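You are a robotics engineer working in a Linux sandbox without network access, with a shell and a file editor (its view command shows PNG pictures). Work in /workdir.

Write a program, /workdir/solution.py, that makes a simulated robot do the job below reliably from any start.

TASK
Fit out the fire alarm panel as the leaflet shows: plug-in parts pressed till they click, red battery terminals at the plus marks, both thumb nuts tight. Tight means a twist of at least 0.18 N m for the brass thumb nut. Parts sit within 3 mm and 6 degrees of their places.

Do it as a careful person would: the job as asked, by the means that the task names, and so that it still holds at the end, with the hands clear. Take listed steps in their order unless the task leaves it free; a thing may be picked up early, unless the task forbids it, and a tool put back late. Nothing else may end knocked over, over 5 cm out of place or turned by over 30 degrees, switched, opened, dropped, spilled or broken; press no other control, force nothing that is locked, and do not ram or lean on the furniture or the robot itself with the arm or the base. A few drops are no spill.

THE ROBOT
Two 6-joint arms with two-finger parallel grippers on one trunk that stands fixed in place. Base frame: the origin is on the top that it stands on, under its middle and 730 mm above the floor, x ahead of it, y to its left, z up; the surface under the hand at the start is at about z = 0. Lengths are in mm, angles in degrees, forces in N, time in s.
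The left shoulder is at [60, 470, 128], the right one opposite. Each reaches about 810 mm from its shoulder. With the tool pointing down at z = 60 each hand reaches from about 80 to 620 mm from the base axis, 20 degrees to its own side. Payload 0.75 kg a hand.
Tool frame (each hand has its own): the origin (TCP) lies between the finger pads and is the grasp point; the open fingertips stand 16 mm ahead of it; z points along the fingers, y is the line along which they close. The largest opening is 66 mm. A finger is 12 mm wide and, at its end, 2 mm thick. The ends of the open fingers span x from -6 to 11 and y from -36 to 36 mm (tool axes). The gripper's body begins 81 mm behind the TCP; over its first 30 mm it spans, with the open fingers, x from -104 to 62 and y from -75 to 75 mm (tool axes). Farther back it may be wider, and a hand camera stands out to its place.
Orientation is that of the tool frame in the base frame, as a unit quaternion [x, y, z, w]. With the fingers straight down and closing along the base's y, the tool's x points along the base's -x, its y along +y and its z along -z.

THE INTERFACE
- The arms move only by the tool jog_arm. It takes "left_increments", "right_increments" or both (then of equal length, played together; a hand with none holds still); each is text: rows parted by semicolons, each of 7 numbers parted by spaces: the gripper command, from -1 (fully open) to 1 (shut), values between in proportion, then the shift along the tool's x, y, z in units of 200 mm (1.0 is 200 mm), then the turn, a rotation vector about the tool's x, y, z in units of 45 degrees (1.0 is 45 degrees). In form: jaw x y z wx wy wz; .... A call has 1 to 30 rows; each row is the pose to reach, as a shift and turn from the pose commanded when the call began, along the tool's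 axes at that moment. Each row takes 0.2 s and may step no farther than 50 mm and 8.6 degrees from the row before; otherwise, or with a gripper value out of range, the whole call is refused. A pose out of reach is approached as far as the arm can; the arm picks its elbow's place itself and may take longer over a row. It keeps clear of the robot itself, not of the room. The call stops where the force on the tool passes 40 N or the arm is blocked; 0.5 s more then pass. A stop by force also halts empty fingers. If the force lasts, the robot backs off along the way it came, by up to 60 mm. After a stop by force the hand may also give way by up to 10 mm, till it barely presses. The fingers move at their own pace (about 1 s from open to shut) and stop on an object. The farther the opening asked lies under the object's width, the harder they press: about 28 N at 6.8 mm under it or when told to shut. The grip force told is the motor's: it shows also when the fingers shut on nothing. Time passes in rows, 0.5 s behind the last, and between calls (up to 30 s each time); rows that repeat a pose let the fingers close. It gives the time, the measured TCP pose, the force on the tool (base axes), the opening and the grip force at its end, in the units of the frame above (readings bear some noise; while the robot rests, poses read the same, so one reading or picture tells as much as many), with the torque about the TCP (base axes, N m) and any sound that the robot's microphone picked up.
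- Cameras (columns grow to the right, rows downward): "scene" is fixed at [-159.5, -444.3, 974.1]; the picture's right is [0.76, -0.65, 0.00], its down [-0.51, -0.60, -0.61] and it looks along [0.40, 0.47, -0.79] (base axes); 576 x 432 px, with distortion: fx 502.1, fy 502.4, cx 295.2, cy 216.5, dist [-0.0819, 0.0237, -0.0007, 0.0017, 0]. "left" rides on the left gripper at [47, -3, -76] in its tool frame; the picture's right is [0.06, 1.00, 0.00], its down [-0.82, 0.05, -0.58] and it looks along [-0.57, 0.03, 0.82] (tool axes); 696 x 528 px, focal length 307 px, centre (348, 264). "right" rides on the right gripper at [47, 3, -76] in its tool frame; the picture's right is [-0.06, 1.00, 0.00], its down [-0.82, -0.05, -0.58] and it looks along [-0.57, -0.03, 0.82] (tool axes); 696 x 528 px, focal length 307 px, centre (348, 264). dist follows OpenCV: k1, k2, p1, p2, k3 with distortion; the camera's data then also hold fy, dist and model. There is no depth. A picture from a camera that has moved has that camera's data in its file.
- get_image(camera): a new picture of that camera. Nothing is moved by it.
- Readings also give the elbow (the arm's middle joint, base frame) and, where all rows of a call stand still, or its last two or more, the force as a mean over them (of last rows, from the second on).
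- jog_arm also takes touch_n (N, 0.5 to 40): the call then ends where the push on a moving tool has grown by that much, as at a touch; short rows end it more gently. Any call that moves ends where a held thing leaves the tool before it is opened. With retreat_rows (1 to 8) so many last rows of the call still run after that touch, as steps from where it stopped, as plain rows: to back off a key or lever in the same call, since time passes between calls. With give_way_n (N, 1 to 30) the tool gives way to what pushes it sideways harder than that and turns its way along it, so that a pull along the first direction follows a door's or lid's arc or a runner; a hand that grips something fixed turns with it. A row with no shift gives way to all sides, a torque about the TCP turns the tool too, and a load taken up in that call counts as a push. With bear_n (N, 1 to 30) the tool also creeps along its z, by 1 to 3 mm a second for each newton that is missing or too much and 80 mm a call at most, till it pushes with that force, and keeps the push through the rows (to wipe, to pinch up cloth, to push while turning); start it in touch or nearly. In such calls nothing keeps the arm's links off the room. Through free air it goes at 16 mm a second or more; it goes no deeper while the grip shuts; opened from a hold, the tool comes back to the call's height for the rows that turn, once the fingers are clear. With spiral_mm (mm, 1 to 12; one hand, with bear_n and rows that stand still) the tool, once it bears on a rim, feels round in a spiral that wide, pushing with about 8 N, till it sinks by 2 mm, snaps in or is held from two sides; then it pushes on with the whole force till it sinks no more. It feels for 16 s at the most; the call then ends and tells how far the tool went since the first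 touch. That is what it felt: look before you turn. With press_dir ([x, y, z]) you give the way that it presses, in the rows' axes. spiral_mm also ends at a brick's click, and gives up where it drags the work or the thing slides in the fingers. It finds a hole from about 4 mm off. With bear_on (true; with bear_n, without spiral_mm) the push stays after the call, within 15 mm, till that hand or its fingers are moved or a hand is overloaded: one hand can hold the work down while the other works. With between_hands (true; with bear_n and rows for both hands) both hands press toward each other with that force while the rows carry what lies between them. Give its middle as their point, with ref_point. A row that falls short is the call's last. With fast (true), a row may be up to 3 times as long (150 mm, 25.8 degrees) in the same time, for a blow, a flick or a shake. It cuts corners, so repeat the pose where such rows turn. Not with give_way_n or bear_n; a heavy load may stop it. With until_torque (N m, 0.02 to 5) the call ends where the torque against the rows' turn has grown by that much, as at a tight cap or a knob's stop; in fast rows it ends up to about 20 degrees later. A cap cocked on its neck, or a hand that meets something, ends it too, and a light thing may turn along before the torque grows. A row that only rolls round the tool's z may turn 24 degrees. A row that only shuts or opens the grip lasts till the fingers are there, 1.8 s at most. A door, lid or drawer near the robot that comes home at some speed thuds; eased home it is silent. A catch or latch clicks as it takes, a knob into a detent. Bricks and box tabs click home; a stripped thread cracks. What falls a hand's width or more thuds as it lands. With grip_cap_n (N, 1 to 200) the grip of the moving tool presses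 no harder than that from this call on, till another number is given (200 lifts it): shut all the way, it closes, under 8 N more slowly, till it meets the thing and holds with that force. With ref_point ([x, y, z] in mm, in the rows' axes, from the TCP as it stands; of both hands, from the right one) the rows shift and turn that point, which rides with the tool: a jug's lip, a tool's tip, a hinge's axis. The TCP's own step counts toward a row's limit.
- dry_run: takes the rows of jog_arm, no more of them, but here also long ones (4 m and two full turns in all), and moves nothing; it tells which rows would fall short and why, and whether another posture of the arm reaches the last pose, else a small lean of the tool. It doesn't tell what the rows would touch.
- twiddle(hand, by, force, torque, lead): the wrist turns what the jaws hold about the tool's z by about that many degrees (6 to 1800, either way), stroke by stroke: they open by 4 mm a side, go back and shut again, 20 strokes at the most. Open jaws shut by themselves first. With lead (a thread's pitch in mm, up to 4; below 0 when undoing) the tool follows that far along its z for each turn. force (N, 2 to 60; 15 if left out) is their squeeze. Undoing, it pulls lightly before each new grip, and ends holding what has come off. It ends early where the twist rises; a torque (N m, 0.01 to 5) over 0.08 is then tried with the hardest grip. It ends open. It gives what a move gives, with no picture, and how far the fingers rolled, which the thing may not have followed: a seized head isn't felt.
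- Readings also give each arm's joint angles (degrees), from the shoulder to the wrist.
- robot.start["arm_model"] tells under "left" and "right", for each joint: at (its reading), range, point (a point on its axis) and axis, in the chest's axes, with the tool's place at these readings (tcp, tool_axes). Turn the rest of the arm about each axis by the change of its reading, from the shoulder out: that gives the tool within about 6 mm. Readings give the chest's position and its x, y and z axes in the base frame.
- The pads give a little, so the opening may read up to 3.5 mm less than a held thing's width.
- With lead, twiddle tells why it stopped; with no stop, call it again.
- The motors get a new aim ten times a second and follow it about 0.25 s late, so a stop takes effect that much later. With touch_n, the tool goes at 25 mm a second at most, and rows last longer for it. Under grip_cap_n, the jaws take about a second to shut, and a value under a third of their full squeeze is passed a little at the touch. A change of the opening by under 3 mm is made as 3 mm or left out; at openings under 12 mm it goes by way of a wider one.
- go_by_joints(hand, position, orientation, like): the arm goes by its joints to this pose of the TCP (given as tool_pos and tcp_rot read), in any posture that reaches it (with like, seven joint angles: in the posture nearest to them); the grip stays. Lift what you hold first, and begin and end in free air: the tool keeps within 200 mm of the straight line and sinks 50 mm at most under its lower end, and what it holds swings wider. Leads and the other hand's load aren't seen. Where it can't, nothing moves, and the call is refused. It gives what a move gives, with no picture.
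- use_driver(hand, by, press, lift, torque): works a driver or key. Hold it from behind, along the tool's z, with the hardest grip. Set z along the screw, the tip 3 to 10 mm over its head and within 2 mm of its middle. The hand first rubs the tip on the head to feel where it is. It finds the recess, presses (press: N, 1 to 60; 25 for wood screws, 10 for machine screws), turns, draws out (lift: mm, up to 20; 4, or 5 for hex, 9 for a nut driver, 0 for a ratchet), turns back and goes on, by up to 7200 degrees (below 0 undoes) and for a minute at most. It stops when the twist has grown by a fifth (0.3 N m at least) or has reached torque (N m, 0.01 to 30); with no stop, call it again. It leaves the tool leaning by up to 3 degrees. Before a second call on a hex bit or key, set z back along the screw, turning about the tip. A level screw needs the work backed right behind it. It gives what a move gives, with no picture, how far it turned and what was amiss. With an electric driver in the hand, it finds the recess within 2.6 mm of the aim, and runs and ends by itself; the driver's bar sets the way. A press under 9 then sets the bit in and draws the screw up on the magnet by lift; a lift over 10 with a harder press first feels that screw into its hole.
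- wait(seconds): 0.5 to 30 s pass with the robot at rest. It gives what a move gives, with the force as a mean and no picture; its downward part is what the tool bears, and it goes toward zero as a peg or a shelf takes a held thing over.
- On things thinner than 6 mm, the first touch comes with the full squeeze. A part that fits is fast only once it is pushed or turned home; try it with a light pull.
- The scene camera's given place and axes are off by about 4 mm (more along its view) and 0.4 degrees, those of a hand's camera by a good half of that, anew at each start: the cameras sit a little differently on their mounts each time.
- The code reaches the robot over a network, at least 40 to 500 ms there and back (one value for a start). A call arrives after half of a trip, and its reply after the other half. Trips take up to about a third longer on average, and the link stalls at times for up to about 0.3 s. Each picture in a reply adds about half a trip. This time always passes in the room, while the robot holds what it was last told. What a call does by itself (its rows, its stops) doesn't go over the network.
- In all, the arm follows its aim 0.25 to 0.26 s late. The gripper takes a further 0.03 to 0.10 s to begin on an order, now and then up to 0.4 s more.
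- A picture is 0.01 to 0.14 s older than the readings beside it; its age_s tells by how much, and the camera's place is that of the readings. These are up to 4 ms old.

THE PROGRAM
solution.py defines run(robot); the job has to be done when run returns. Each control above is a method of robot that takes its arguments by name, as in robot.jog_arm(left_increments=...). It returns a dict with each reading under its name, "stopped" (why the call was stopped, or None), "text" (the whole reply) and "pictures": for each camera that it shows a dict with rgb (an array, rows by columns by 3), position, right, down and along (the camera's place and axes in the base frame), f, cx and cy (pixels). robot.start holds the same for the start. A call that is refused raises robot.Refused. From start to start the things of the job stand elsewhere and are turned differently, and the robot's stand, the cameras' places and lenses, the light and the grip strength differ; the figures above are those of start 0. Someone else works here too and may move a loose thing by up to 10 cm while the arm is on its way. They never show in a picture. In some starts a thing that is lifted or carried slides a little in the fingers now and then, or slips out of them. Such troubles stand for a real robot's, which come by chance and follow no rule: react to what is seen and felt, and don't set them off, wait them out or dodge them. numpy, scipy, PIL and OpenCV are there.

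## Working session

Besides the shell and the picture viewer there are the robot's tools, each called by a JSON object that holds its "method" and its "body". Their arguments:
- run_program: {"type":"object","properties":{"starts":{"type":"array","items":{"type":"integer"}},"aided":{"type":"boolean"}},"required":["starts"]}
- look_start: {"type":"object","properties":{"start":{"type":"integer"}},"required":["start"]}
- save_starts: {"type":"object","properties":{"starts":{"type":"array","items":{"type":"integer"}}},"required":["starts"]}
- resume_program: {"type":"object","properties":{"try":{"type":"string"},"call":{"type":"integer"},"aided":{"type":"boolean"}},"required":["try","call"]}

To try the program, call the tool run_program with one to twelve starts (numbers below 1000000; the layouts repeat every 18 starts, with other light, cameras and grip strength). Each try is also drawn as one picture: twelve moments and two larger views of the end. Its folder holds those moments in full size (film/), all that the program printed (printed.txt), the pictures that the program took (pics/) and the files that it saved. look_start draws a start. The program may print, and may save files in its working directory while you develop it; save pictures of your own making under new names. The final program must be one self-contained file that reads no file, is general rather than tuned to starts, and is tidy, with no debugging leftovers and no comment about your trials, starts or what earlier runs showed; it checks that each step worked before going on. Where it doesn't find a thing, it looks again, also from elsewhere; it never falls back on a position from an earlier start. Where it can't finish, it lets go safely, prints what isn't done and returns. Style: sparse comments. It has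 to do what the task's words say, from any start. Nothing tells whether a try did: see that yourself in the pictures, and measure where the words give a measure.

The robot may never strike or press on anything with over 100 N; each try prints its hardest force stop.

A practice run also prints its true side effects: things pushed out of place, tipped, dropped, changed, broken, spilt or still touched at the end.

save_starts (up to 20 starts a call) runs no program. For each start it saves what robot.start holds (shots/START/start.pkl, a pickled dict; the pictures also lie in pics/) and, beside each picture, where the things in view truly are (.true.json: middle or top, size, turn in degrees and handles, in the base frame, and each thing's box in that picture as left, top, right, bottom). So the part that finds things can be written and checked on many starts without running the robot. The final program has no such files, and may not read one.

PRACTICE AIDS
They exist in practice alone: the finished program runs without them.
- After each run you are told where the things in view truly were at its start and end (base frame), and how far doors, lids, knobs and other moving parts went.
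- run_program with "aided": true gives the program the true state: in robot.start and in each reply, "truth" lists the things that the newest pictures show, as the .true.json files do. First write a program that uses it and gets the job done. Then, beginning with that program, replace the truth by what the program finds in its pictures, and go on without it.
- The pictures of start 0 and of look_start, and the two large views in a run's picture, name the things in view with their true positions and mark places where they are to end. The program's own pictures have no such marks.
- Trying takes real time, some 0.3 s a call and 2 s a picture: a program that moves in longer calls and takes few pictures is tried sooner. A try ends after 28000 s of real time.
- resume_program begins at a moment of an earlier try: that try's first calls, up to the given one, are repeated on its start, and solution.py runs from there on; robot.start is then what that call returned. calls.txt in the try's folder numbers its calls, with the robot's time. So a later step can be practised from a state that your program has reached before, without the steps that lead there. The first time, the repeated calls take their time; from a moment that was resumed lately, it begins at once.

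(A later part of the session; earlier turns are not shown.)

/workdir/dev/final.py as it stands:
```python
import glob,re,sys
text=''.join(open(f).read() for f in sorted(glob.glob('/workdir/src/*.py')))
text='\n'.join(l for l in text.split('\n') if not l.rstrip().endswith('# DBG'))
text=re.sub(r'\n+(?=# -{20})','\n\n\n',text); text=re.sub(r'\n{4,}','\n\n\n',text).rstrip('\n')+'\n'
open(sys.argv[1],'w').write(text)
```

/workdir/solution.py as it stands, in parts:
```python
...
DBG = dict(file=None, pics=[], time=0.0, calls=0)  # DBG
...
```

View /workdir/runs/024_start1831/film.png

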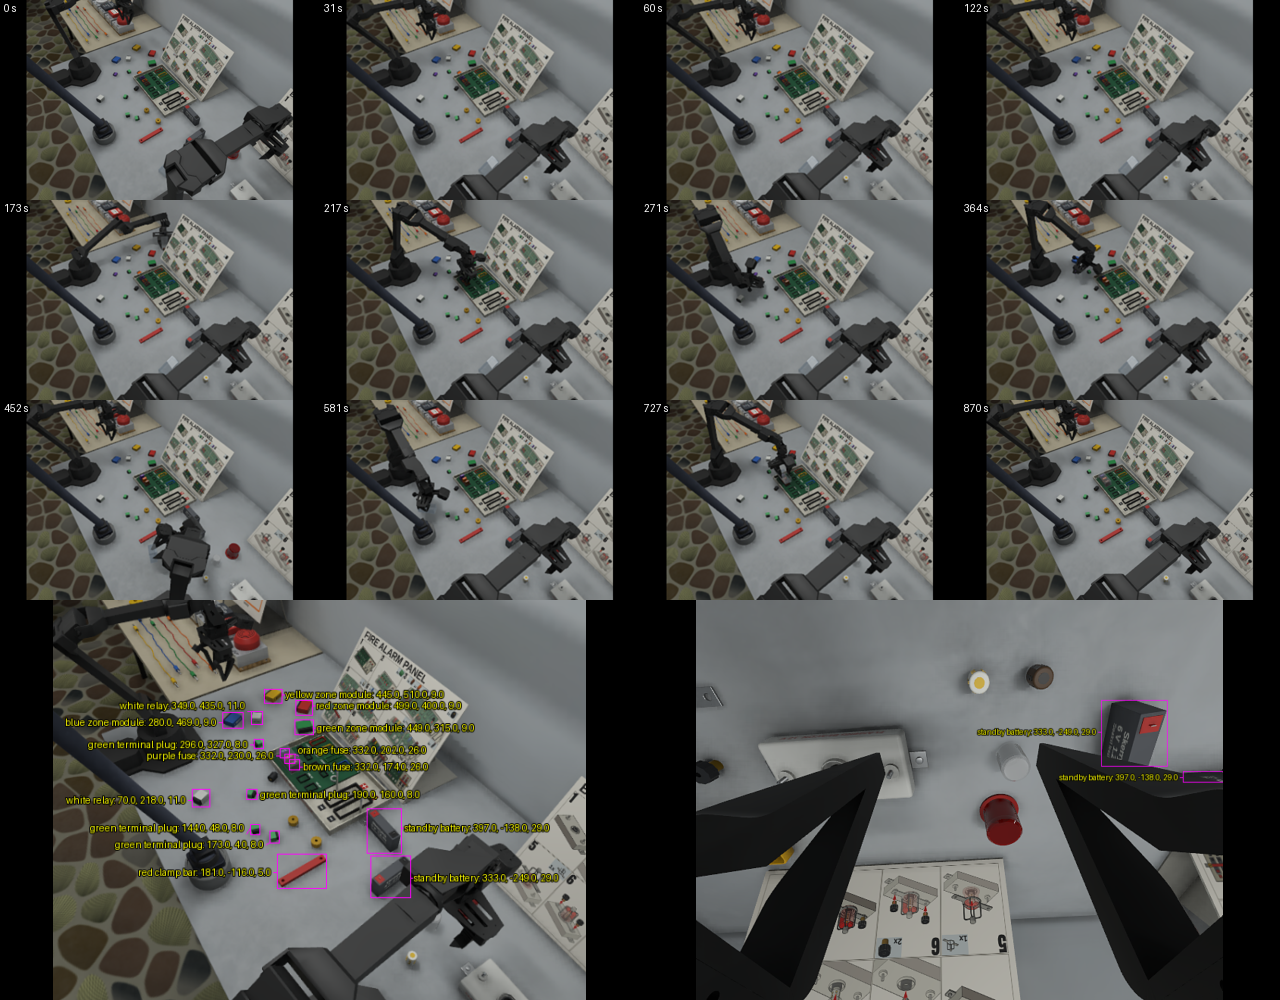

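```bash
cd /workdir && for d in runs/024_*; do echo $d $(grep "press" $d/log.txt | tail -1 | cut -c1-120) $(grep -c "left the tool" $d/log.txt); done; grep -n "TROUBLE\|PLAN fuse cover\|FLIPPED" runs/024_start1828/log.txt | cut -c1-170; grep -n "TROUBLE\|PLAN fuse cover\|FLIPPED" runs/024_start1831/log.txt | cut -c1-170
```

```text
runs/024_start1828 972/334 press 23 [-0.51 0.29 -1.09 0.54 0.13 -0.7 ] [ 1.7 -1.4 23.3] SNAP 4
runs/024_start1829 623/258 press 23 [ 0.26 0.27 -0.41 0.03 0.08 0.04] [-0.31 1.1 21.2 ] SNAP 0
runs/024_start1830 657/278 press 23 [-0.3 0.54 -0.07 0.26 0.45 -0.66] [ 0.41 -1.4 25.4 ] SNAP 0
runs/024_start1831 861/337 press 27 [ 0.11 -0.44 -0.95 -2.26 -0.5 -0.38] [ 0.6 -0.3 26.4] SNAP 2
runs/024_start1832 748/285 press 27 [ 0.23 0.31 -0.62 -0.38 -0.1 0.26] [ 0.3 -1.9 26.1] SNAP 0
runs/024_start1833 686/294 press 19 [-0.89 0.47 -1.99 0.04 1.45 0. ] [-0.9 0.21 19.8 ] SNAP 0
56:168/46 TROUBLE the left arm was stopped in row 10 (left hand): the held thing left the tool; the commanded pose is now the measured one
152:379/146 FLIPPED belief
153:379/146 PLAN fuse cover right cost 2.1 38.0 52.0 [-232.87 -160.98   15.5 ] (0, 0, -1) -> [-331.87 -145.96   42.  ] False [69. 32. 93.  3. 93.  4.] [118.   5. 140. -79
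164:418/160 PLAN fuse cover left cost 2.3 38.0 52.0 [-320. -136.   42.] (1, 0, 0) -> [-320.  189.    0.] False [78. 43. 66. 40. 58. 96.] [114.  24. 117. -36.  82. 149.]
174:449/169 TROUBLE the left arm was stopped in row 7 (left hand): the held thing left the tool; the commanded pose is now the measured one
197:522/190 PLAN fuse cover right cost 8.4 31.0 45.0 [-314.62  -67.4    20.39] (0, -1, 0) -> [-285.04 -147.87   19.  ] False [ 101.    8.  125.  -44.   34. -109.] [104.  
207:575/204 PLAN fuse cover right cost 1.8 31.0 45.0 [-295. -136.   19.] (0, -1, 0) -> [-272.69 -176.26   42.  ] False [73. 28. 95. 15. 91. 21.] [110.  19. 117. -48.  80.
218:620/219 PLAN fuse cover left cost 2.4 38.0 52.0 [-270. -161.   42.] (1, 0, 0) -> [-320.  189.    0.] False [ 81.  38.  75.  22.  32. 141.] [114.  24. 117. -36.  82. 1
222:638/223 TROUBLE the fuse cover is not where it was
223:642/224 PLAN fuse cover right cost 2.2 38.0 52.0 [-266.18 -163.79   42.  ] (1, 0, 0) -> [-278.06 -173.75   42.  ] False [ 79.  -0. 120.  -3.  61.  -5.] [  79.   -1.  
235:680/239 PLAN fuse cover left cost 2.5 38.0 52.0 [-266.18 -163.79   42.  ] (1, 0, 0) -> [-320.  189.    0.] False [74. 54. 46. 37. 68. 99.] [114.  24. 117. -36.  82. 1
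247:737/256 PLAN fuse cover left cost 0.2 38.0 52.0 [-320.   189.    15.5] (0, 0, 1) -> [-58.  102.    9.8] True [ 89.   0. 132.  -1.  48. -75.] [ 54.  27.  89.  -1.  64.
250:749/259 TROUBLE the fuse cover is not where it was
254:758/262 PLAN fuse cover left cost 0.2 38.0 52.0 [-317.61  186.02   15.5 ] (0, 0, 1) -> [-58.  102.    9.8] True [ 87.   0. 132.  -1.  48. 102.] [ 54.  27.  89.  -1.  
278:833/281 TROUBLE the fuse cover is upside down
283:851/290 PLAN fuse cover left cost 1.0 38.0 52.0 [-317.61  186.02   15.5 ] (0, 0, -1) -> [-335.5  189.    42. ] False [ 61.   7. 136.  46.  56.  42.] [119.  14. 127. -
293:881/303 PLAN fuse cover left cost 1.1 38.0 52.0 [-320.  189.   42.] (1, 0, 0) -> [-320.  189.    0.] False [ 63.   8. 127.  36.  69.  39.] [119.  19. 127. -47.  73. 1
303:919/317 PLAN fuse cover left cost 0.2 38.0 52.0 [-320.   189.    15.5] (0, 0, 1) -> [-58.  102.    9.8] True [ 88.  -0. 132.  -1.  48.  84.] [ 54.  27.  89.  -1.  64.
165:412/163 FLIPPED belief
166:412/163 PLAN fuse cover right cost 2.9 38.0 52.0 [-230.34 -392.91   15.5 ] (0, 0, -1) -> [-220. -336.   31.] False [ 62. -14. 147.  -1.  45.  50.] [ 66.  -4. 136.  -1
177:436/176 PLAN fuse cover right cost 2.6 38.0 52.0 [-220.  -336.    15.5] (0, 0, -1) -> [-255.43 -341.3    42.  ] False [ 51.  19. 117.  17.  77.  24.] [  41.    8.  13
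187:461/189 PLAN fuse cover right cost 3.5 38.0 52.0 [-270. -336.   42.] (1, 0, 0) -> [-320.   14.    0.] False [106.   6. 131. -35.  71. -32.] [ 76.  42.  80.  59.  50. 
198:498/204 PLAN fuse cover left cost 0.1 38.0 52.0 [-320.    14.    15.5] (0, 0, 1) -> [-58.  102.    9.8] True [ 89.  12. 115.  -3.  53.  49.] [ 46.  15. 108.  -3.  57.
223:574/225 TROUBLE the fuse cover is upside down
229:590/235 PLAN fuse cover left cost 1.4 38.0 52.0 [-320.    14.    15.5] (0, 0, -1) -> [-334.57   19.3    42.  ] False [77. 32. 93. 18. 88. 30.] [117.  16. 123. -63.  6
232:596/237 TROUBLE the fuse cover is not where it was
233:598/238 PLAN fuse cover left cost 1.4 38.0 52.0 [-313.12   10.42   15.5 ] (0, 0, -1) -> [-327.69   15.72   42.  ] False [77. 33. 91. 18. 89. 29.] [116.  16. 123. -63.
243:625/251 PLAN fuse cover left cost 1.5 38.0 52.0 [-313.12   10.42   42.  ] (1, 0, 0) -> [-320.   14.    0.] False [72. 25. 99. 26. 84. 41.] [117.  20. 124. -65.  64. 1
251:645/258 TROUBLE the left arm was stopped in row 8 (left hand): the held thing left the tool; the commanded pose is now the measured one
260:658/264 PLAN fuse cover left cost 0.7 38.0 52.0 [-248.03  -10.18   15.5 ] (0, 0, 1) -> [-58.  102.    9.8] True [ 84.  15. 111. -15.  51.  75.] [ 42.  12. 114.   7.  
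284:728/283 TROUBLE the fuse cover is upside down
289:745/292 PLAN fuse cover left cost 2.1 38.0 52.0 [-248.03  -10.18   15.5 ] (0, 0, -1) -> [-205.43  169.3    42.  ] False [ 99.  17. 120. -55.  51. -60.] [  31.   12.  
300:776/306 PLAN fuse cover left cost 1.1 38.0 52.0 [-220.  164.   42.] (1, 0, 0) -> [-220.  164.    0.] False [ 94.  -1. 139. -42.  65. -42.] [  31.   17.  130.   35.   
310:812/320 PLAN fuse cover left cost 0.3 38.0 52.0 [-220.   164.    15.5] (0, 0, 1) -> [-58.  102.    9.8] True [ 63.  -8. 141.  -3.  47.  82.] [ 46.  15. 108.  -3.  57.
```

```bash
cd /workdir && python3 dev/final.py solution.py && python3 -m py_compile solution.py && sed -n 1,135p solution.py
```

```text
"""Fits out the fire alarm panel. Lengths in mm, angles in degrees, poses as 4x4 matrices."""
import collections
import copy
import functools
import itertools

import cv2
import numpy as np
from scipy.spatial.transform import Rotation


class Trouble(Exception):
    """A step went wrong and has to be tried again."""


class UpsideDown(Trouble):
    """The clear cover looks the same both ways up; only touch tells."""


# ---------------------------------------------------------------- geometry

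def pose(axes=np.eye(3), place=(0, 0, 0)):
    T = np.eye(4)
    T[:3, :3], T[:3, 3] = axes, place
    return T


def shift(x=0.0, y=0.0, z=0.0):
    return pose(place=(x, y, z))


def turn(axis, angle):
    i, j = {'x': (1, 2), 'y': (2, 0), 'z': (0, 1)}[axis]
    T = np.eye(4)
    T[i, i] = T[j, j] = np.cos(np.radians(angle))
    T[j, i] = np.sin(np.radians(angle))
    T[i, j] = -T[j, i]
    return T


def inv(T):
    return pose(T[:3, :3].T, -T[:3, :3].T @ T[:3, 3])


def carry(T, points):
    return np.asarray(points, float) @ T[:3, :3].T + T[:3, 3]


def nudge(T, twist):
    """Shifts a pose and turns it about its own origin, both in the outer axes."""
    return pose(Rotation.from_rotvec(twist[3:], degrees=True).as_matrix() @ T[:3, :3], T[:3, 3] + twist[:3])


def offset(A, B):
    """The twist that nudges B into A."""
    return np.r_[A[:3, 3] - B[:3, 3], Rotation.from_matrix(A[:3, :3] @ B[:3, :3].T).as_rotvec(degrees=True)]


def size(v):
    return float(np.linalg.norm(v))


def unit(v):
    return v / (np.linalg.norm(v, axis=-1, keepdims=True) + 1e-12)


def heading(v):
    return float(np.degrees(np.arctan2(v[1], v[0])))


def wrap(angle, period=360):
    return (angle + period / 2) % period - period / 2


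DOWN = turn('y', 180)


def pointing(place, yaw=0.0, lean=0.0):
    """A tool pose, fingers down; the camera faces along yaw, and lean swings the fingers that way."""
    return shift(*place) @ turn('z', yaw) @ turn('y', -lean) @ DOWN


def lattice(*axes):
    return np.array(list(itertools.product(*axes)))


CUBE = lattice(*[(-1, 1)] * 3)


def rectangle(x, y, a, b):
    return np.array([x, y]) + np.array([[-a, -b], [a, -b], [a, b], [-a, b]]) / 2


def circle(x, y, diameter, sides=16):
    a = np.arange(sides) * 2 * np.pi / sides
    return np.array([x, y]) + np.c_[np.cos(a), np.sin(a)] * diameter / 2


class Solid:
    """A convex body between two rings of corners."""

    def __init__(self, low, high, colour):
        self.low, self.high, self.colour = low, high, colour
        self.corners = np.r_[low, high]
        cap = np.cross(high[1] - high[0], high[2] - high[1])
        normals = unit(np.r_[np.cross(np.roll(low, -1, 0) - low, high - low), [cap, cap]])
        anchors = np.r_[low, high[:1], low[:1]]
        self.normals = normals * np.sign(((anchors - self.corners.mean(0)) * normals).sum(1))[:, None]
        self.levels = (self.normals * anchors).sum(1)
        self.edges = np.stack([np.r_[high, low, low], np.r_[np.roll(high, -1, 0), np.roll(low, -1, 0), high]], 1)

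    def moved(self, T):
        return Solid(carry(T, self.low), carry(T, self.high), self.colour)

    def depth(self, points):
        """How far points lie inside (negative outside)."""
        return (self.levels - points @ self.normals.T).min(-1)


def prism(outline, z0, z1, colour=(0, 0, 0)):
    ones = np.ones(len(outline))
    return Solid(np.c_[outline, z0 * ones], np.c_[outline, z1 * ones], colour)


def frame(x, y, a, b, wall, z0, z1, colour):
    sides = [rectangle(x + s * (a + wall) / 2, y, wall, b + 2 * wall) for s in (-1, 1)]
    sides += [rectangle(x, y + s * (b + wall) / 2, a, wall) for s in (-1, 1)]
    return [prism(side, z0, z1, colour) for side in sides]


def ring(x, y, inner, outer, z0, z1, colour, sides=12):
    a, b = circle(x, y, inner, sides), circle(x, y, outer, sides)
    return [prism(np.array([a[i - 1], b[i - 1], b[i], a[i]]), z0, z1, colour) for i in range(sides)]
```

```bash
cd /workdir && grep -v "# DBG" src/60_setup.py; grep -v "# DBG" src/65_nut.py
```

```text
# ---------------------------------------------------------------- getting one's bearings

class Bench:
    """The two arms, and what they know of the panel and their own errors."""

    def __init__(self, robot):
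        self.robot = robot
        self.arms = self.left, self.right = Arm(robot, 'left'), Arm(robot, 'right')
        self.calibration = Calibration(self.arms)
        self.panel = Model(panel_solids())

    def measure_fingers(self, view):
        def outline(points, steps, sides):
            chosen = (sides.min(1) < 0) & (points[:, 2] > -9)
            return chosen, chosen

        model, tool = Model(finger_solids(view.gap, 1)), view.tool
        free, view.free = view.free, np.ones_like(view.free)
        guess = best_of(model, view, [tool @ shift(z=z) for z in (0, -4, 4)], 20, 4)
        fit = Fit(model, view, guess, [3, 3, 3, 0.05, 0.05, 0.05], (8, 5, 3, 2, 2), 3, choose=outline)
        view.free = free
        if fit.share > 0.6:
            self.calibration.add_fingers(view.arm, (inv(fit.pose) @ view.camera)[:3, 3])

    def board_in(self, view):
        """The middle and yaw of the green circuit board, and whether all of it shows."""
        rgb = cv2.GaussianBlur(view.image, (0, 0), 1.2) + 4
        green = (rgb @ [-0.5, 1, -0.5] > 0.13 * rgb.mean(2)) & view.free
        green = cv2.morphologyEx(green.astype(np.uint8), cv2.MORPH_CLOSE, np.ones((5, 5), np.uint8))
        outlines = cv2.findContours(green, cv2.RETR_EXTERNAL, cv2.CHAIN_APPROX_NONE)[0]
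        outlines = [view.at_height(o[:, 0], BOARD_TOP)[:, :2].astype(np.float32) for o in outlines]
        outlines = [o for o in outlines if 4000 < cv2.contourArea(o) < 50000 and np.abs(o).max() < 900]
        if not outlines:
            return None
        middle, sides, yaw = cv2.minAreaRect(max(outlines, key=cv2.contourArea))
        return np.array([*middle, BOARD_TOP]), wrap(yaw, 90), 165 < min(sides) and max(sides) < 215

    def find_panel(self):
        arm = self.left
        spots = [np.array([x, y, 0.0]) for x, y in ((390, 90), (390, 220), (300, 0), (250, 200), (430, -20))]
        for _ in range(9):
            if not spots:
                break
            spot = spots.pop(0)
            goals = [arm.viewing(spot, 330, -35, lean, 170) for lean in (-5, 0, 5, 10, 15, 20, 30)]
            arm.follow([arm.aim(next((goal for goal in goals if arm.margin(goal) > 3), goals[-1]))])
            view = arm.look()
            board = self.board_in(view)
            if board is None:
                continue
            middle, yaw, whole = board
            if whole:
                guess = shift(*middle[:2]) @ turn('z', yaw) @ shift(y=-60)
                tries = [guess @ shift(z=z) @ turn('z', a) for z in (0, -12, 12) for a in (0, -2, 2)]
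                fit = Fit(self.panel, view, best_of(self.panel, view, tries, 14), [30, 30, 30, 5, 5, 5],
                          (10, 7, 5, 3, 2, 2), 8)
                if fit.share > 0.7:
                    self.calibration.start_at(fit.pose[:3, 3], heading(fit.pose[:3, 0]))
                    view.camera = arm.base @ view.camera
                    fit.pose, fit.information = arm.base @ fit.pose, np.diag(1 / np.r_[[1.0] * 3, [0.3] * 3] ** 2)
                    self.calibration.add_panel(view, fit)
                    return
            if size(middle[:2] - spot[:2]) > 15:
                spots.insert(0, middle)
        raise Trouble('the panel was not found')

    def sight_panel(self, view, model, enough):
        """The panel as the view shows it, or None. The search widens till it fits well."""
        spread, fits = self.calibration.spread(view), []
        doubt = np.sqrt(spread.diagonal())[:3].max()
        turned = [shift(z=z) @ turn('z', a) for z in (0, -7, 7) for a in (0, -2, 2, -4, 4)]
        tilted = [T @ turn(axis, a) for T in turned for axis in 'xy' for a in (-4, 4)]
        for guesses, reach in (([], 0), (turned, 16), (turned, 44), (tilted, 44))[int(doubt > 3.5) + int(doubt > 9):]:
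            guess = best_of(model, view, guesses, reach) if guesses else np.eye(4)
            for reaches in [(10, 7, 5, 3, 2, 2)] * 3 if guesses else [(8, 5, 3, 2, 2)]:
                fits.append(Fit(model, view, guess, 9 * spread + bool(fits) * np.diag([9, 9, 9, 1, 1, 1]), reaches, 8))
                guess = fits[-1].pose
                if fits[-1].share > enough + 0.05:
                    break
            fit = max(fits, key=lambda fit: fit.share * (fit.count > 100))
            if fit.share > enough + 0.05:
                break
        return fit if fit.share > enough and fit.count > 100 else None

    def calibrate(self):
        """Returns the views that were taken for it."""
        self.right.follow([self.right.aim(self.right.rest_pose())])
        self.find_panel()
        views = []
        for arm in self.arms:
            side, wanted = -arm.sign, 5
            for x, y, z, yaw, lean in ((-20, 110, 190, 0, -15), (-30, 130, 150, -70, -30), (-40, 120, 140, 50, -35),
                                       (-130, 130, 130, -10, 25), (-30, 140, 130, -150, -20), (-60, 90, 170, -30, -10),
                                       (-30, 100, 180, 10, -20), (-80, 60, 150, -50, 0)):
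                goal = pointing((x, side * y + 10, z), side * yaw, lean)
                while arm.margin(goal) < 2 and abs(goal[1, 3]) < 260:
                    goal = shift(-6, side * 10) @ goal
                arm.follow([arm.aim(goal)])
                views.append(arm.look())
                fit = self.sight_panel(views[-1], self.panel, 0.68)
                if fit:
                    self.calibration.add_panel(views[-1], fit)
                    wanted -= 1
                if not wanted:
                    break
            if wanted > 2:
                raise Trouble('the %s camera does not make out the panel' % arm.side)
            arm.follow([arm.aim(arm.rest_pose())])
            views.append(arm.look())
            self.measure_fingers(views[-1])
        for view in views:
            view.mount = view.arm.mount()
            view.camera = view.arm.tool(view.q) @ view.mount
        return views


# ---------------------------------------------------------------- the thumb nuts

PITCH, FREE_TURNS, ROLL = 1.0, 5.3, 163
TIGHT = 0.27  # N m as read, which includes the wrist's own friction


class Nut:
    """A thumb nut on its stud, which the wrist turns stroke by stroke."""

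    def __init__(self, thing, plan, seat):
        self.thing, self.plan, self.seat, self.arm = thing, plan, seat, plan.arm
        self.opening, self.turns = plan.width + 14, 0.0
        self.q = self.arm.aim(shift(z=2) @ seat @ plan.grip)

    def grip(self, roll):
        return self.arm.tool(np.r_[self.q[:5], self.arm.sign * roll])

    def take(self, roll, squeeze):
        arm, goal = self.arm, self.grip(roll)
        if size(offset(goal, arm.tool())[:2]) > 3.5 and arm.opening == 0:
            self.let_go()
        if arm.opening == 0:
            arm.opening = self.opening
            arm.jog([STILL, np.r_[(inv(arm.ordered) @ arm.command(arm.aim(goal), 0))[:3, 3], STILL[3:]]])
        arm.jog(arm.rolling(roll))
        arm.anchor()
        miss = offset(goal, arm.tool())
        if size(miss[:3] * [1, 1, 0.55]) > 2:
            miss = arm.settle(goal, 1.8)
            arm.steer([(arm.aimed, np.zeros(6), 0)])
        arm.set_jaws(0, grip_cap_n=squeeze)
        if abs(arm.gap - self.plan.width + 1) > 3 or arm.tool()[2, 3] > goal[2, 3] + 6.5:
            raise Trouble('the fingers have missed the thumb nut')

    def stroke(self, rows, bear=None, **options):
        """Returns whether the twist has risen."""
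        arm, start = self.arm, self.arm.roll
        try:
            arm.bear(bear, rows, **options) if bear else arm.jog(rows, **options)
        finally:
            self.turns += (arm.roll - start) / 360
        return 'torque' in (arm.stopped or '')

    def let_go(self):
        self.arm.set_jaws(self.opening)
        self.arm.anchor()
        self.arm.slide(self.arm.tool() @ shift(z=-BACK_OFF))

    def start(self):
        """Turns it on under a light push; a light pull then tells whether the thread has caught."""
        arm = self.arm
        for _ in range(3):
            try:
                self.stroke(arm.rolling(ROLL, 15), 4, until_torque=0.15)
                arm.ease()
                height = arm.tool()[2, 3]
                for _ in range(4):
                    arm.push(-7)
                    if arm.tool()[2, 3] > height + 3:
                        return False
                arm.ease()
                return True
            except Trouble as trouble:
                print('Taking a new grip because %s.' % trouble)
                self.take(-ROLL, FULL_GRIP)
        raise Trouble('the thumb nut does not catch its thread')

    def run(self, turns):
        """Runs it down with a light grip, till it has made so many turns in all or is twice felt to bear."""
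        arm, felt = self.arm, 0
        for _ in range(20):
            if felt > 1 or self.turns > turns - 0.08:
                return
            try:
                self.take(-ROLL, LIGHT_GRIP)
                start, step = self.turns, 23 if self.turns < FREE_TURNS - 0.1 else 11.5
                rises = self.stroke(arm.rolling(min(ROLL, arm.roll + 360 * (turns - start)), step), until_torque=0.1)
                felt = rises + felt * (rises and self.turns - start < 0.15)
                arm.ease()
            except Trouble as trouble:
                print('Taking a new grip because %s.' % trouble)
                self.let_go()
        raise Trouble('the thumb nut cannot be run down')

    def back_off(self):
        self.take(ROLL, FULL_GRIP)
        self.stroke(self.arm.rolling(-ROLL))
        self.let_go()

    def tighten(self):
        """Turns it with a firm grip till the twist is well over the measure; returns the degrees that this took."""
        arm, start = self.arm, self.turns
        for attempt in range(12):
            try:
                self.take(-100, FULL_GRIP)
                if not self.stroke(arm.rolling(45, 5), until_torque=0.17):
                    continue
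                arm.ease()
                place, twists = arm.tool()[:2, 3], [0]
                while len(twists) < 40 and size(arm.tool()[:2, 3] - place) < 3.5:
                    self.stroke([np.r_[STILL[:5], 2.5]] * 3)
                    twists.append(arm.twist)
                    if np.mean(twists[-2:]) > max(TIGHT - 0.007 * attempt, 0.23):
                        print('Thumb nut tightened with %.2f N m.' % np.mean(twists[-2:]))
                        return 360 * (self.turns - start)
            except Trouble as trouble:
                print('Taking a new grip because %s.' % trouble)
                self.let_go()
        raise Trouble('a thumb nut does not get tight')
```

```bash
cd /workdir && grep -v "# DBG" src/20_edges.py
```

```text
# ---------------------------------------------------------------- fitting models to pictures

def blueness(rgb):
    return (rgb[..., 2] - rgb[..., 0]) / (rgb.mean(-1) + 1)


class View:
    """A hand camera's picture, with the pose that it is believed to have."""

    def __init__(self, picture, camera, mount, gap):
        self.camera, self.mount, self.gap = camera, mount, gap
        self.f, self.centre = picture['f'], np.array([picture['cx'], picture['cy']], float)
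        self.image = picture['rgb'].astype(np.float32)
        self.height, self.width = self.image.shape[:2]
        self.free = ~self.covered([solid.moved(self.tool) for solid in finger_solids(gap)], 4, True)

    @property
    def tool(self):
        return self.camera @ inv(self.mount)

    @property
    def eye(self):
        return self.camera[:3, 3]

    def table_tint(self):
        """The camera's colour cast, from the grey table to the sides of the robot."""
        uv = np.stack(np.meshgrid(np.arange(2, self.width, 5), np.arange(2, self.height, 5)), -1).reshape(-1, 2)
        x, y, _ = self.at_height(uv, 0).T
        uv = uv[self.free[uv[:, 1], uv[:, 0]] & (x > 120) & (x < 560) & (np.abs(y) < 540) & (np.abs(y) > 240)]
        colours = self.image[uv[:, 1], uv[:, 0]]
        return np.median(colours / (colours.mean(1, keepdims=True) + 1), 0) if len(uv) > 300 else np.ones(3)

    def balance(self, tint):
        """Scales the picture so that the table has its usual grey."""
        small = cv2.resize(self.image, None, fx=0.125, fy=0.125, interpolation=cv2.INTER_AREA) / tint
        level = small.mean(2)
        greys = level[(np.ptp(small, axis=2) < 0.04 * level) & (level > 75)]
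        gain = TABLE[0] / np.percentile(greys, 60) if len(greys) > 250 else 0.95
        self.image *= (np.clip(gain, 0.55, 1.6) / tint).astype(np.float32)
        self.soft = cv2.GaussianBlur(self.image, (0, 0), 0.9)
        small, level = small * np.clip(gain, 0.55, 1.6), level * np.clip(gain, 0.55, 1.6)
        weight = ((np.ptp(small, axis=2) < 0.06 * level) & (level > 75) & (level < 155)).astype(float)[..., None]
        local = (cv2.GaussianBlur(small * weight, (0, 0), 6) + 0.01 * TABLE) \
            / (cv2.GaussianBlur(weight, (0, 0), 6)[..., None] + 0.01)
        self.even = self.soft * cv2.resize(TABLE / local, (self.width, self.height)).astype(np.float32)

    def tinged(self):
        """The picture with the table's own blue taken out, so that the faint blue of clear plastic shows."""
        image = cv2.GaussianBlur(self.even, (0, 0), 1.3)
        small = cv2.resize(image, None, fx=0.125, fy=0.125, interpolation=cv2.INTER_AREA)
        blue, usual = blueness(small), 0
        grey = (np.ptp(small, axis=2) < 0.05 * small.mean(2)) & (small.mean(2) > 70) & (blue > -0.025)
        for _ in range(3):
            weight = np.float32(grey & (blue < usual + 0.008))
            usual = cv2.GaussianBlur(blue * weight, (0, 0), 6) / (cv2.GaussianBlur(weight, (0, 0), 6) + 0.01)
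        image[..., 2] -= cv2.resize(usual, (self.width, self.height)) * image.mean(2)
        return image

    def project(self, points):
        seen = carry(inv(self.camera), points)
        return seen[..., :2] / np.maximum(seen[..., 2:], 1.0) * self.f + self.centre

    def rays(self, pixels):
        flat = (np.asarray(pixels, float) - self.centre) / self.f
        return np.concatenate([flat, np.ones_like(flat[..., :1])], -1) @ self.camera[:3, :3].T

    def at_height(self, pixels, z):
        rays = self.rays(pixels)
        return self.eye + rays * (z - self.eye[2]) / np.minimum(rays[..., 2:], -1e-3)

    def shows(self, points, margin=5):
        uv = self.project(points)
        inside = ((uv >= margin) & (uv < np.array([self.width, self.height]) - margin)).all(-1)
        inside &= carry(inv(self.camera), points)[..., 2] > 15
        cell = np.where(inside[..., None], uv, 0).astype(int)
        return inside & self.free[cell[..., 1], cell[..., 0]]

    def covered(self, solids, grow=0, to_bottom=False):
        mask = np.zeros((self.height, self.width), np.uint8)
        for solid in solids:
            if carry(inv(self.camera), solid.corners)[:, 2].max() < 15:
                continue
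            uv = np.clip(self.project(solid.corners), -4000, 4000)
            if to_bottom:
                uv = np.r_[uv, np.c_[uv[len(uv) // 2:, 0], np.full(len(uv) // 2, self.height)]]
            cv2.fillConvexPoly(mask, cv2.convexHull(np.round(uv).astype(np.int32)), 1)
        return cv2.dilate(mask, np.ones((2 * grow + 1,) * 2, np.uint8)) > 0

    def box(self, points, grow=0):
        uv = self.project(points)
        return uv.min(0) - grow, uv.max(0) + grow

    def scenery(self, solids, low=(0, 0), high=(696, 528)):
        """A model of those solids that reach into this part of the picture."""
        boxes = [self.box(solid.corners) for solid in solids]
        solids = [solid for solid, (a, b) in zip(solids, boxes) if (a < high).all() and (b > low).all()]
        return Model(solids) if solids else None

    def sees(self, points, solids, margin=5):
        """Which points show in the picture and are hidden by none of the solids."""
        shown, scenery = self.shows(points, margin), self.scenery(solids)
        if scenery and shown.any():
            depth = carry(inv(self.camera), points[shown])[:, 2]
            shown[shown] = scenery.cast(self, np.eye(4), self.project(points[shown]))[2] > depth - 3
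        return shown

    def sample(self, pixels, image=None):
        grid = np.asarray(pixels, np.float32).reshape(len(pixels), -1, 2)
        values = cv2.remap(self.image if image is None else image, grid, None, cv2.INTER_LINEAR,
                           borderMode=cv2.BORDER_REPLICATE)
        return values.reshape(*np.shape(pixels)[:-1], -1)


class Model:
    """Solids whose edges can be looked for in a picture."""

    def __init__(self, solids):
        self.solids = solids
        counts = [len(s.levels) for s in solids]
        self.first = np.cumsum([0] + counts[:-1])
        self.owner = np.repeat(np.arange(len(solids)), counts)
        self.normals = np.vstack([s.normals for s in solids]).astype(np.float32)
        self.levels = np.concatenate([s.levels for s in solids]).astype(np.float32)
        self.colours = np.array([s.colour for s in solids], float)[self.owner]
        self.opaque = np.array([s.colour != CLEAR for s in solids])[self.owner]
        self.edges = np.vstack([s.edges for s in solids])
        self.edge_owner = np.repeat(np.arange(len(solids)), [len(s.edges) for s in solids])
        self.corners = np.vstack([s.corners for s in solids])

    def cast(self, view, T, pixels):
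        """The solid (or -1), the face and the depth seen at these pixels."""
        if len(pixels) * len(self.levels) > 3e5:
            return tuple(map(np.concatenate, zip(*(self.cast(view, T, half) for half in np.array_split(pixels, 2)))))
        slope = (view.rays(pixels) @ T[:3, :3]).astype(np.float32) @ self.normals.T
        slope[np.abs(slope) < 1e-9] = 1e-9
        reach = (self.levels - self.normals @ carry(inv(T), view.eye).astype(np.float32)) / slope
        entries = np.where(slope < 0, reach, -1e9)
        enter = np.maximum.reduceat(entries, self.first, 1)
        leave = np.minimum.reduceat(np.where(slope > 0, reach, 1e9), self.first, 1)
        enter = np.where((enter < leave) & (enter > 0), enter, 1e9)
        solid, depth = enter.argmin(1), enter.min(1)
        face = np.where(self.owner == solid[:, None], entries, -2e9).argmax(1)
        return np.where(depth < 1e8, solid, -1), face, depth

    def shades(self, T):
        return self.colours * (1 - 0.42 * self.opaque * np.clip(1 - self.normals @ T[2, :3], 0, 1))[:, None]

    def marks(self, view, T, spacing, scenery=None):
        """Visible points on the edges: place, normal in the picture, colour step, solids on both sides."""
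        start, along = self.edges[:, 0], self.edges[:, 1] - self.edges[:, 0]
        ends = np.clip(view.project(carry(T, self.edges)), -700, 1400)
        length = np.linalg.norm(ends[:, 1] - ends[:, 0], axis=1)
        count = np.maximum(np.round(length / spacing), length > spacing / 2).astype(int)
        edge = np.repeat(np.arange(len(count)), count)
        part = (np.arange(len(edge)) - np.repeat(np.cumsum(count) - count, count) + 0.5) / count[edge]
        points = start[edge] + along[edge] * part[:, None]
        keep = view.shows(carry(T, points))
        points, edge = points[keep], edge[keep]
        uv = view.project(carry(T, points))
        normal = unit(view.project(carry(T, points + 0.01 * along[edge])) - uv)[:, ::-1] * [-1, 1]
        depth = carry(inv(view.camera) @ T, points)[:, 2]
        own, clear, step, sides = False, True, 0, []
        for side in (-1, 1):
            solid, face, seen = self.cast(view, T, uv + 0.6 * side * normal)
            colour = np.where(solid[:, None] < 0, TABLE, self.shades(T)[face])
            own = own | (solid == self.edge_owner[edge]) & (np.abs(seen - depth) < 3)
            if scenery:
                _, face, other = scenery.cast(view, np.eye(4), uv + 1.5 * side * normal)
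                colour = np.where((other < seen - 3)[:, None], scenery.shades(np.eye(4))[face], colour)
                seen = np.minimum(seen, other + 1)
            clear, step = clear & (seen > depth - 3), step + side * colour
            sides.append(solid)
        keep = own & clear & (np.linalg.norm(step, axis=1) > 12)
        return points[keep], normal[keep], step[keep], np.stack(sides, 1)[keep]


def find_edges(view, pixels, normals, steps, reach, signed):
    """The shift along each normal to the edge that fits the colour step best, and its weight."""
    run = np.arange(-reach - 1, reach + 1.01, 0.5)
    line = pixels[:, None] + normals[:, None] * run[:, None]
    tangent = (normals[:, ::-1] * [1, -1])[:, None]
    profile = sum(view.sample(line + tangent * k) for k in (-1.5, 0, 1.5)) / 3
    change, run = profile[:, 3:] - profile[:, :-3], (run[3:] + run[:-3]) / 2
    gain = np.where(signed[:, None], (change * unit(steps)[:, None]).sum(2), np.linalg.norm(change, axis=2))
    peak = (gain[:, 1:-1] >= gain[:, 2:]) & (gain[:, 1:-1] > gain[:, :-2])
    score = np.where(peak, gain[:, 1:-1] * (1 - 0.5 * (run[1:-1] / reach) ** 2), -1)
    best, row = score.argmax(1) + 1, np.arange(len(pixels))
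    a, b, c = gain[row, best - 1], gain[row, best], gain[row, best + 1]
    found = (score.max(1) > 3.5) & (b > 0.1 * signed * np.linalg.norm(steps, axis=1))
    moves = run[best] + 0.5 * np.clip((a - c) / (2 * (a - 2 * b + c) - 1e-9), -0.5, 0.5)
    return moves, np.where(found, np.minimum(b / 25, 1), 0)


class Fit:
    """A model's pose refined on a picture's edges, under a Gaussian prior on its twist from the guess."""

    def __init__(self, model, view, guess, spread, reaches=(6, 4, 2.5, 2), spacing=5, scenery=None, choose=None):
        spread = np.asarray(spread, float)
        prior = np.linalg.inv(spread) if spread.ndim == 2 else np.diag(spread ** -2)
        self.pose, self.share, self.count, self.information, marked = guess, 0.0, 0, np.zeros((6, 6)), None
        for reach in reaches:
            if marked is None or np.abs(offset(self.pose, marked) / [4, 4, 4, 2, 2, 2]).max() > 1:
                marked = self.pose
                points, normals, steps, sides = model.marks(view, marked, spacing, scenery)
                use, signed = choose(points, steps, sides) if choose else (np.ones(len(points), bool),) * 2
                points, normals, steps, signed = (a[use] for a in (points, normals, steps, signed))
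            if len(points) < 8:
                self.share, self.count = 0.0, 0
                return
            pixels = view.project(carry(self.pose, points))
            moves, strength = find_edges(view, pixels, normals, steps, reach, signed)
            goal = (pixels * normals).sum(1) + moves
            for softness in (1.0, 0.5, 0.33, 0.33):
                world = carry(self.pose, points)
                seen = carry(inv(view.camera), world)
                miss = goal - (view.project(world) * normals).sum(1)
                pull = np.c_[normals, -(normals * seen[:, :2]).sum(1) / seen[:, 2]] * view.f / seen[:, 2:]
                pull = pull @ view.camera[:3, :3].T
                J = np.c_[pull, np.radians(np.cross(world - self.pose[:3, 3], pull))]
                weight = 2.5 * strength / (1 + (miss / (softness * reach)) ** 2) ** 2
                self.information = J.T @ (J * weight[:, None])
                wish = J.T @ (weight * miss) + prior @ offset(guess, self.pose)
                self.pose = nudge(self.pose, np.linalg.solve(self.information + prior, wish))
            self.share, self.count = float(((strength > 0) & (np.abs(miss) < 1)).mean()), len(points)


def best_of(model, view, guesses, reach, spacing=14):
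    """Among poses, each slid over the picture by up to reach pixels, the one that lies best on edges."""
    soft = cv2.GaussianBlur(view.image, (0, 0), 1.5)
    slopes = np.concatenate([cv2.Sobel(soft, -1, 1, 0), cv2.Sobel(soft, -1, 0, 1)], 2) * view.free[..., None] / 8
    points, normals, steps, _ = model.marks(view, guesses[0], spacing)
    if len(points) < 20:
        return guesses[0]
    wanted = np.c_[unit(steps) * normals[:, :1], unit(steps) * normals[:, 1:]].astype(np.float32)
    run, found = np.arange(-reach, reach + 1, 2), []
    grid = np.array_split(lattice(run, run), reach // 8 + 1)
    for guess, slides in itertools.product(guesses, grid):
        pixels = np.round(view.project(carry(guess, points))).astype(int)
        cell = np.clip(pixels + slides[:, None], 0, [view.width - 1, view.height - 1])
        score = np.clip((slopes[cell[..., 1], cell[..., 0]] * wanted).sum(2), -6, 6).mean(1)
        found.append((score.max(), guess, slides[score.argmax()]))
    _, guess, slide = max(found, key=lambda item: item[0])
    middle = carry(guess, points).mean(0)
    return shift(*(view.at_height(view.project(middle) + slide, middle[2]) - middle)) @ guess
```

```bash
cd /workdir && cp solution.py old/final_025.py && cp -r src old/src_025 && grep -c "DBG\|pickle\|open(" solution.py; grep -n "#" solution.py | grep -v "\-\-\-\-"
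```

```text
0
137:# The work frame is the panel's: origin on the table under its middle, x toward the plus marks, z up.
220:# The job in the leaflet's order: a kind and its place.
261:# A finger's cross-sections along the tool's z: z, x from, x to, inner face, outer face.
934:STIFFNESS = np.array([2.0, 5.2, 4.2, 1.0, 2.2, 0.5])  # N m per degree
1436:DIP = 18  # how far the soft arm may swing below its way at speed
1549:        if kind is COVER and across[2]:  # on its open side there is only the rim to grip
1800:TIGHT = 0.27  # N m as read, which includes the wrist's own friction
1910:# How far above its place a part meets what guides it, if that is no socket.
grep: warning: stray \ before -
grep: warning: stray \ before -
grep: warning: stray \ before -
```

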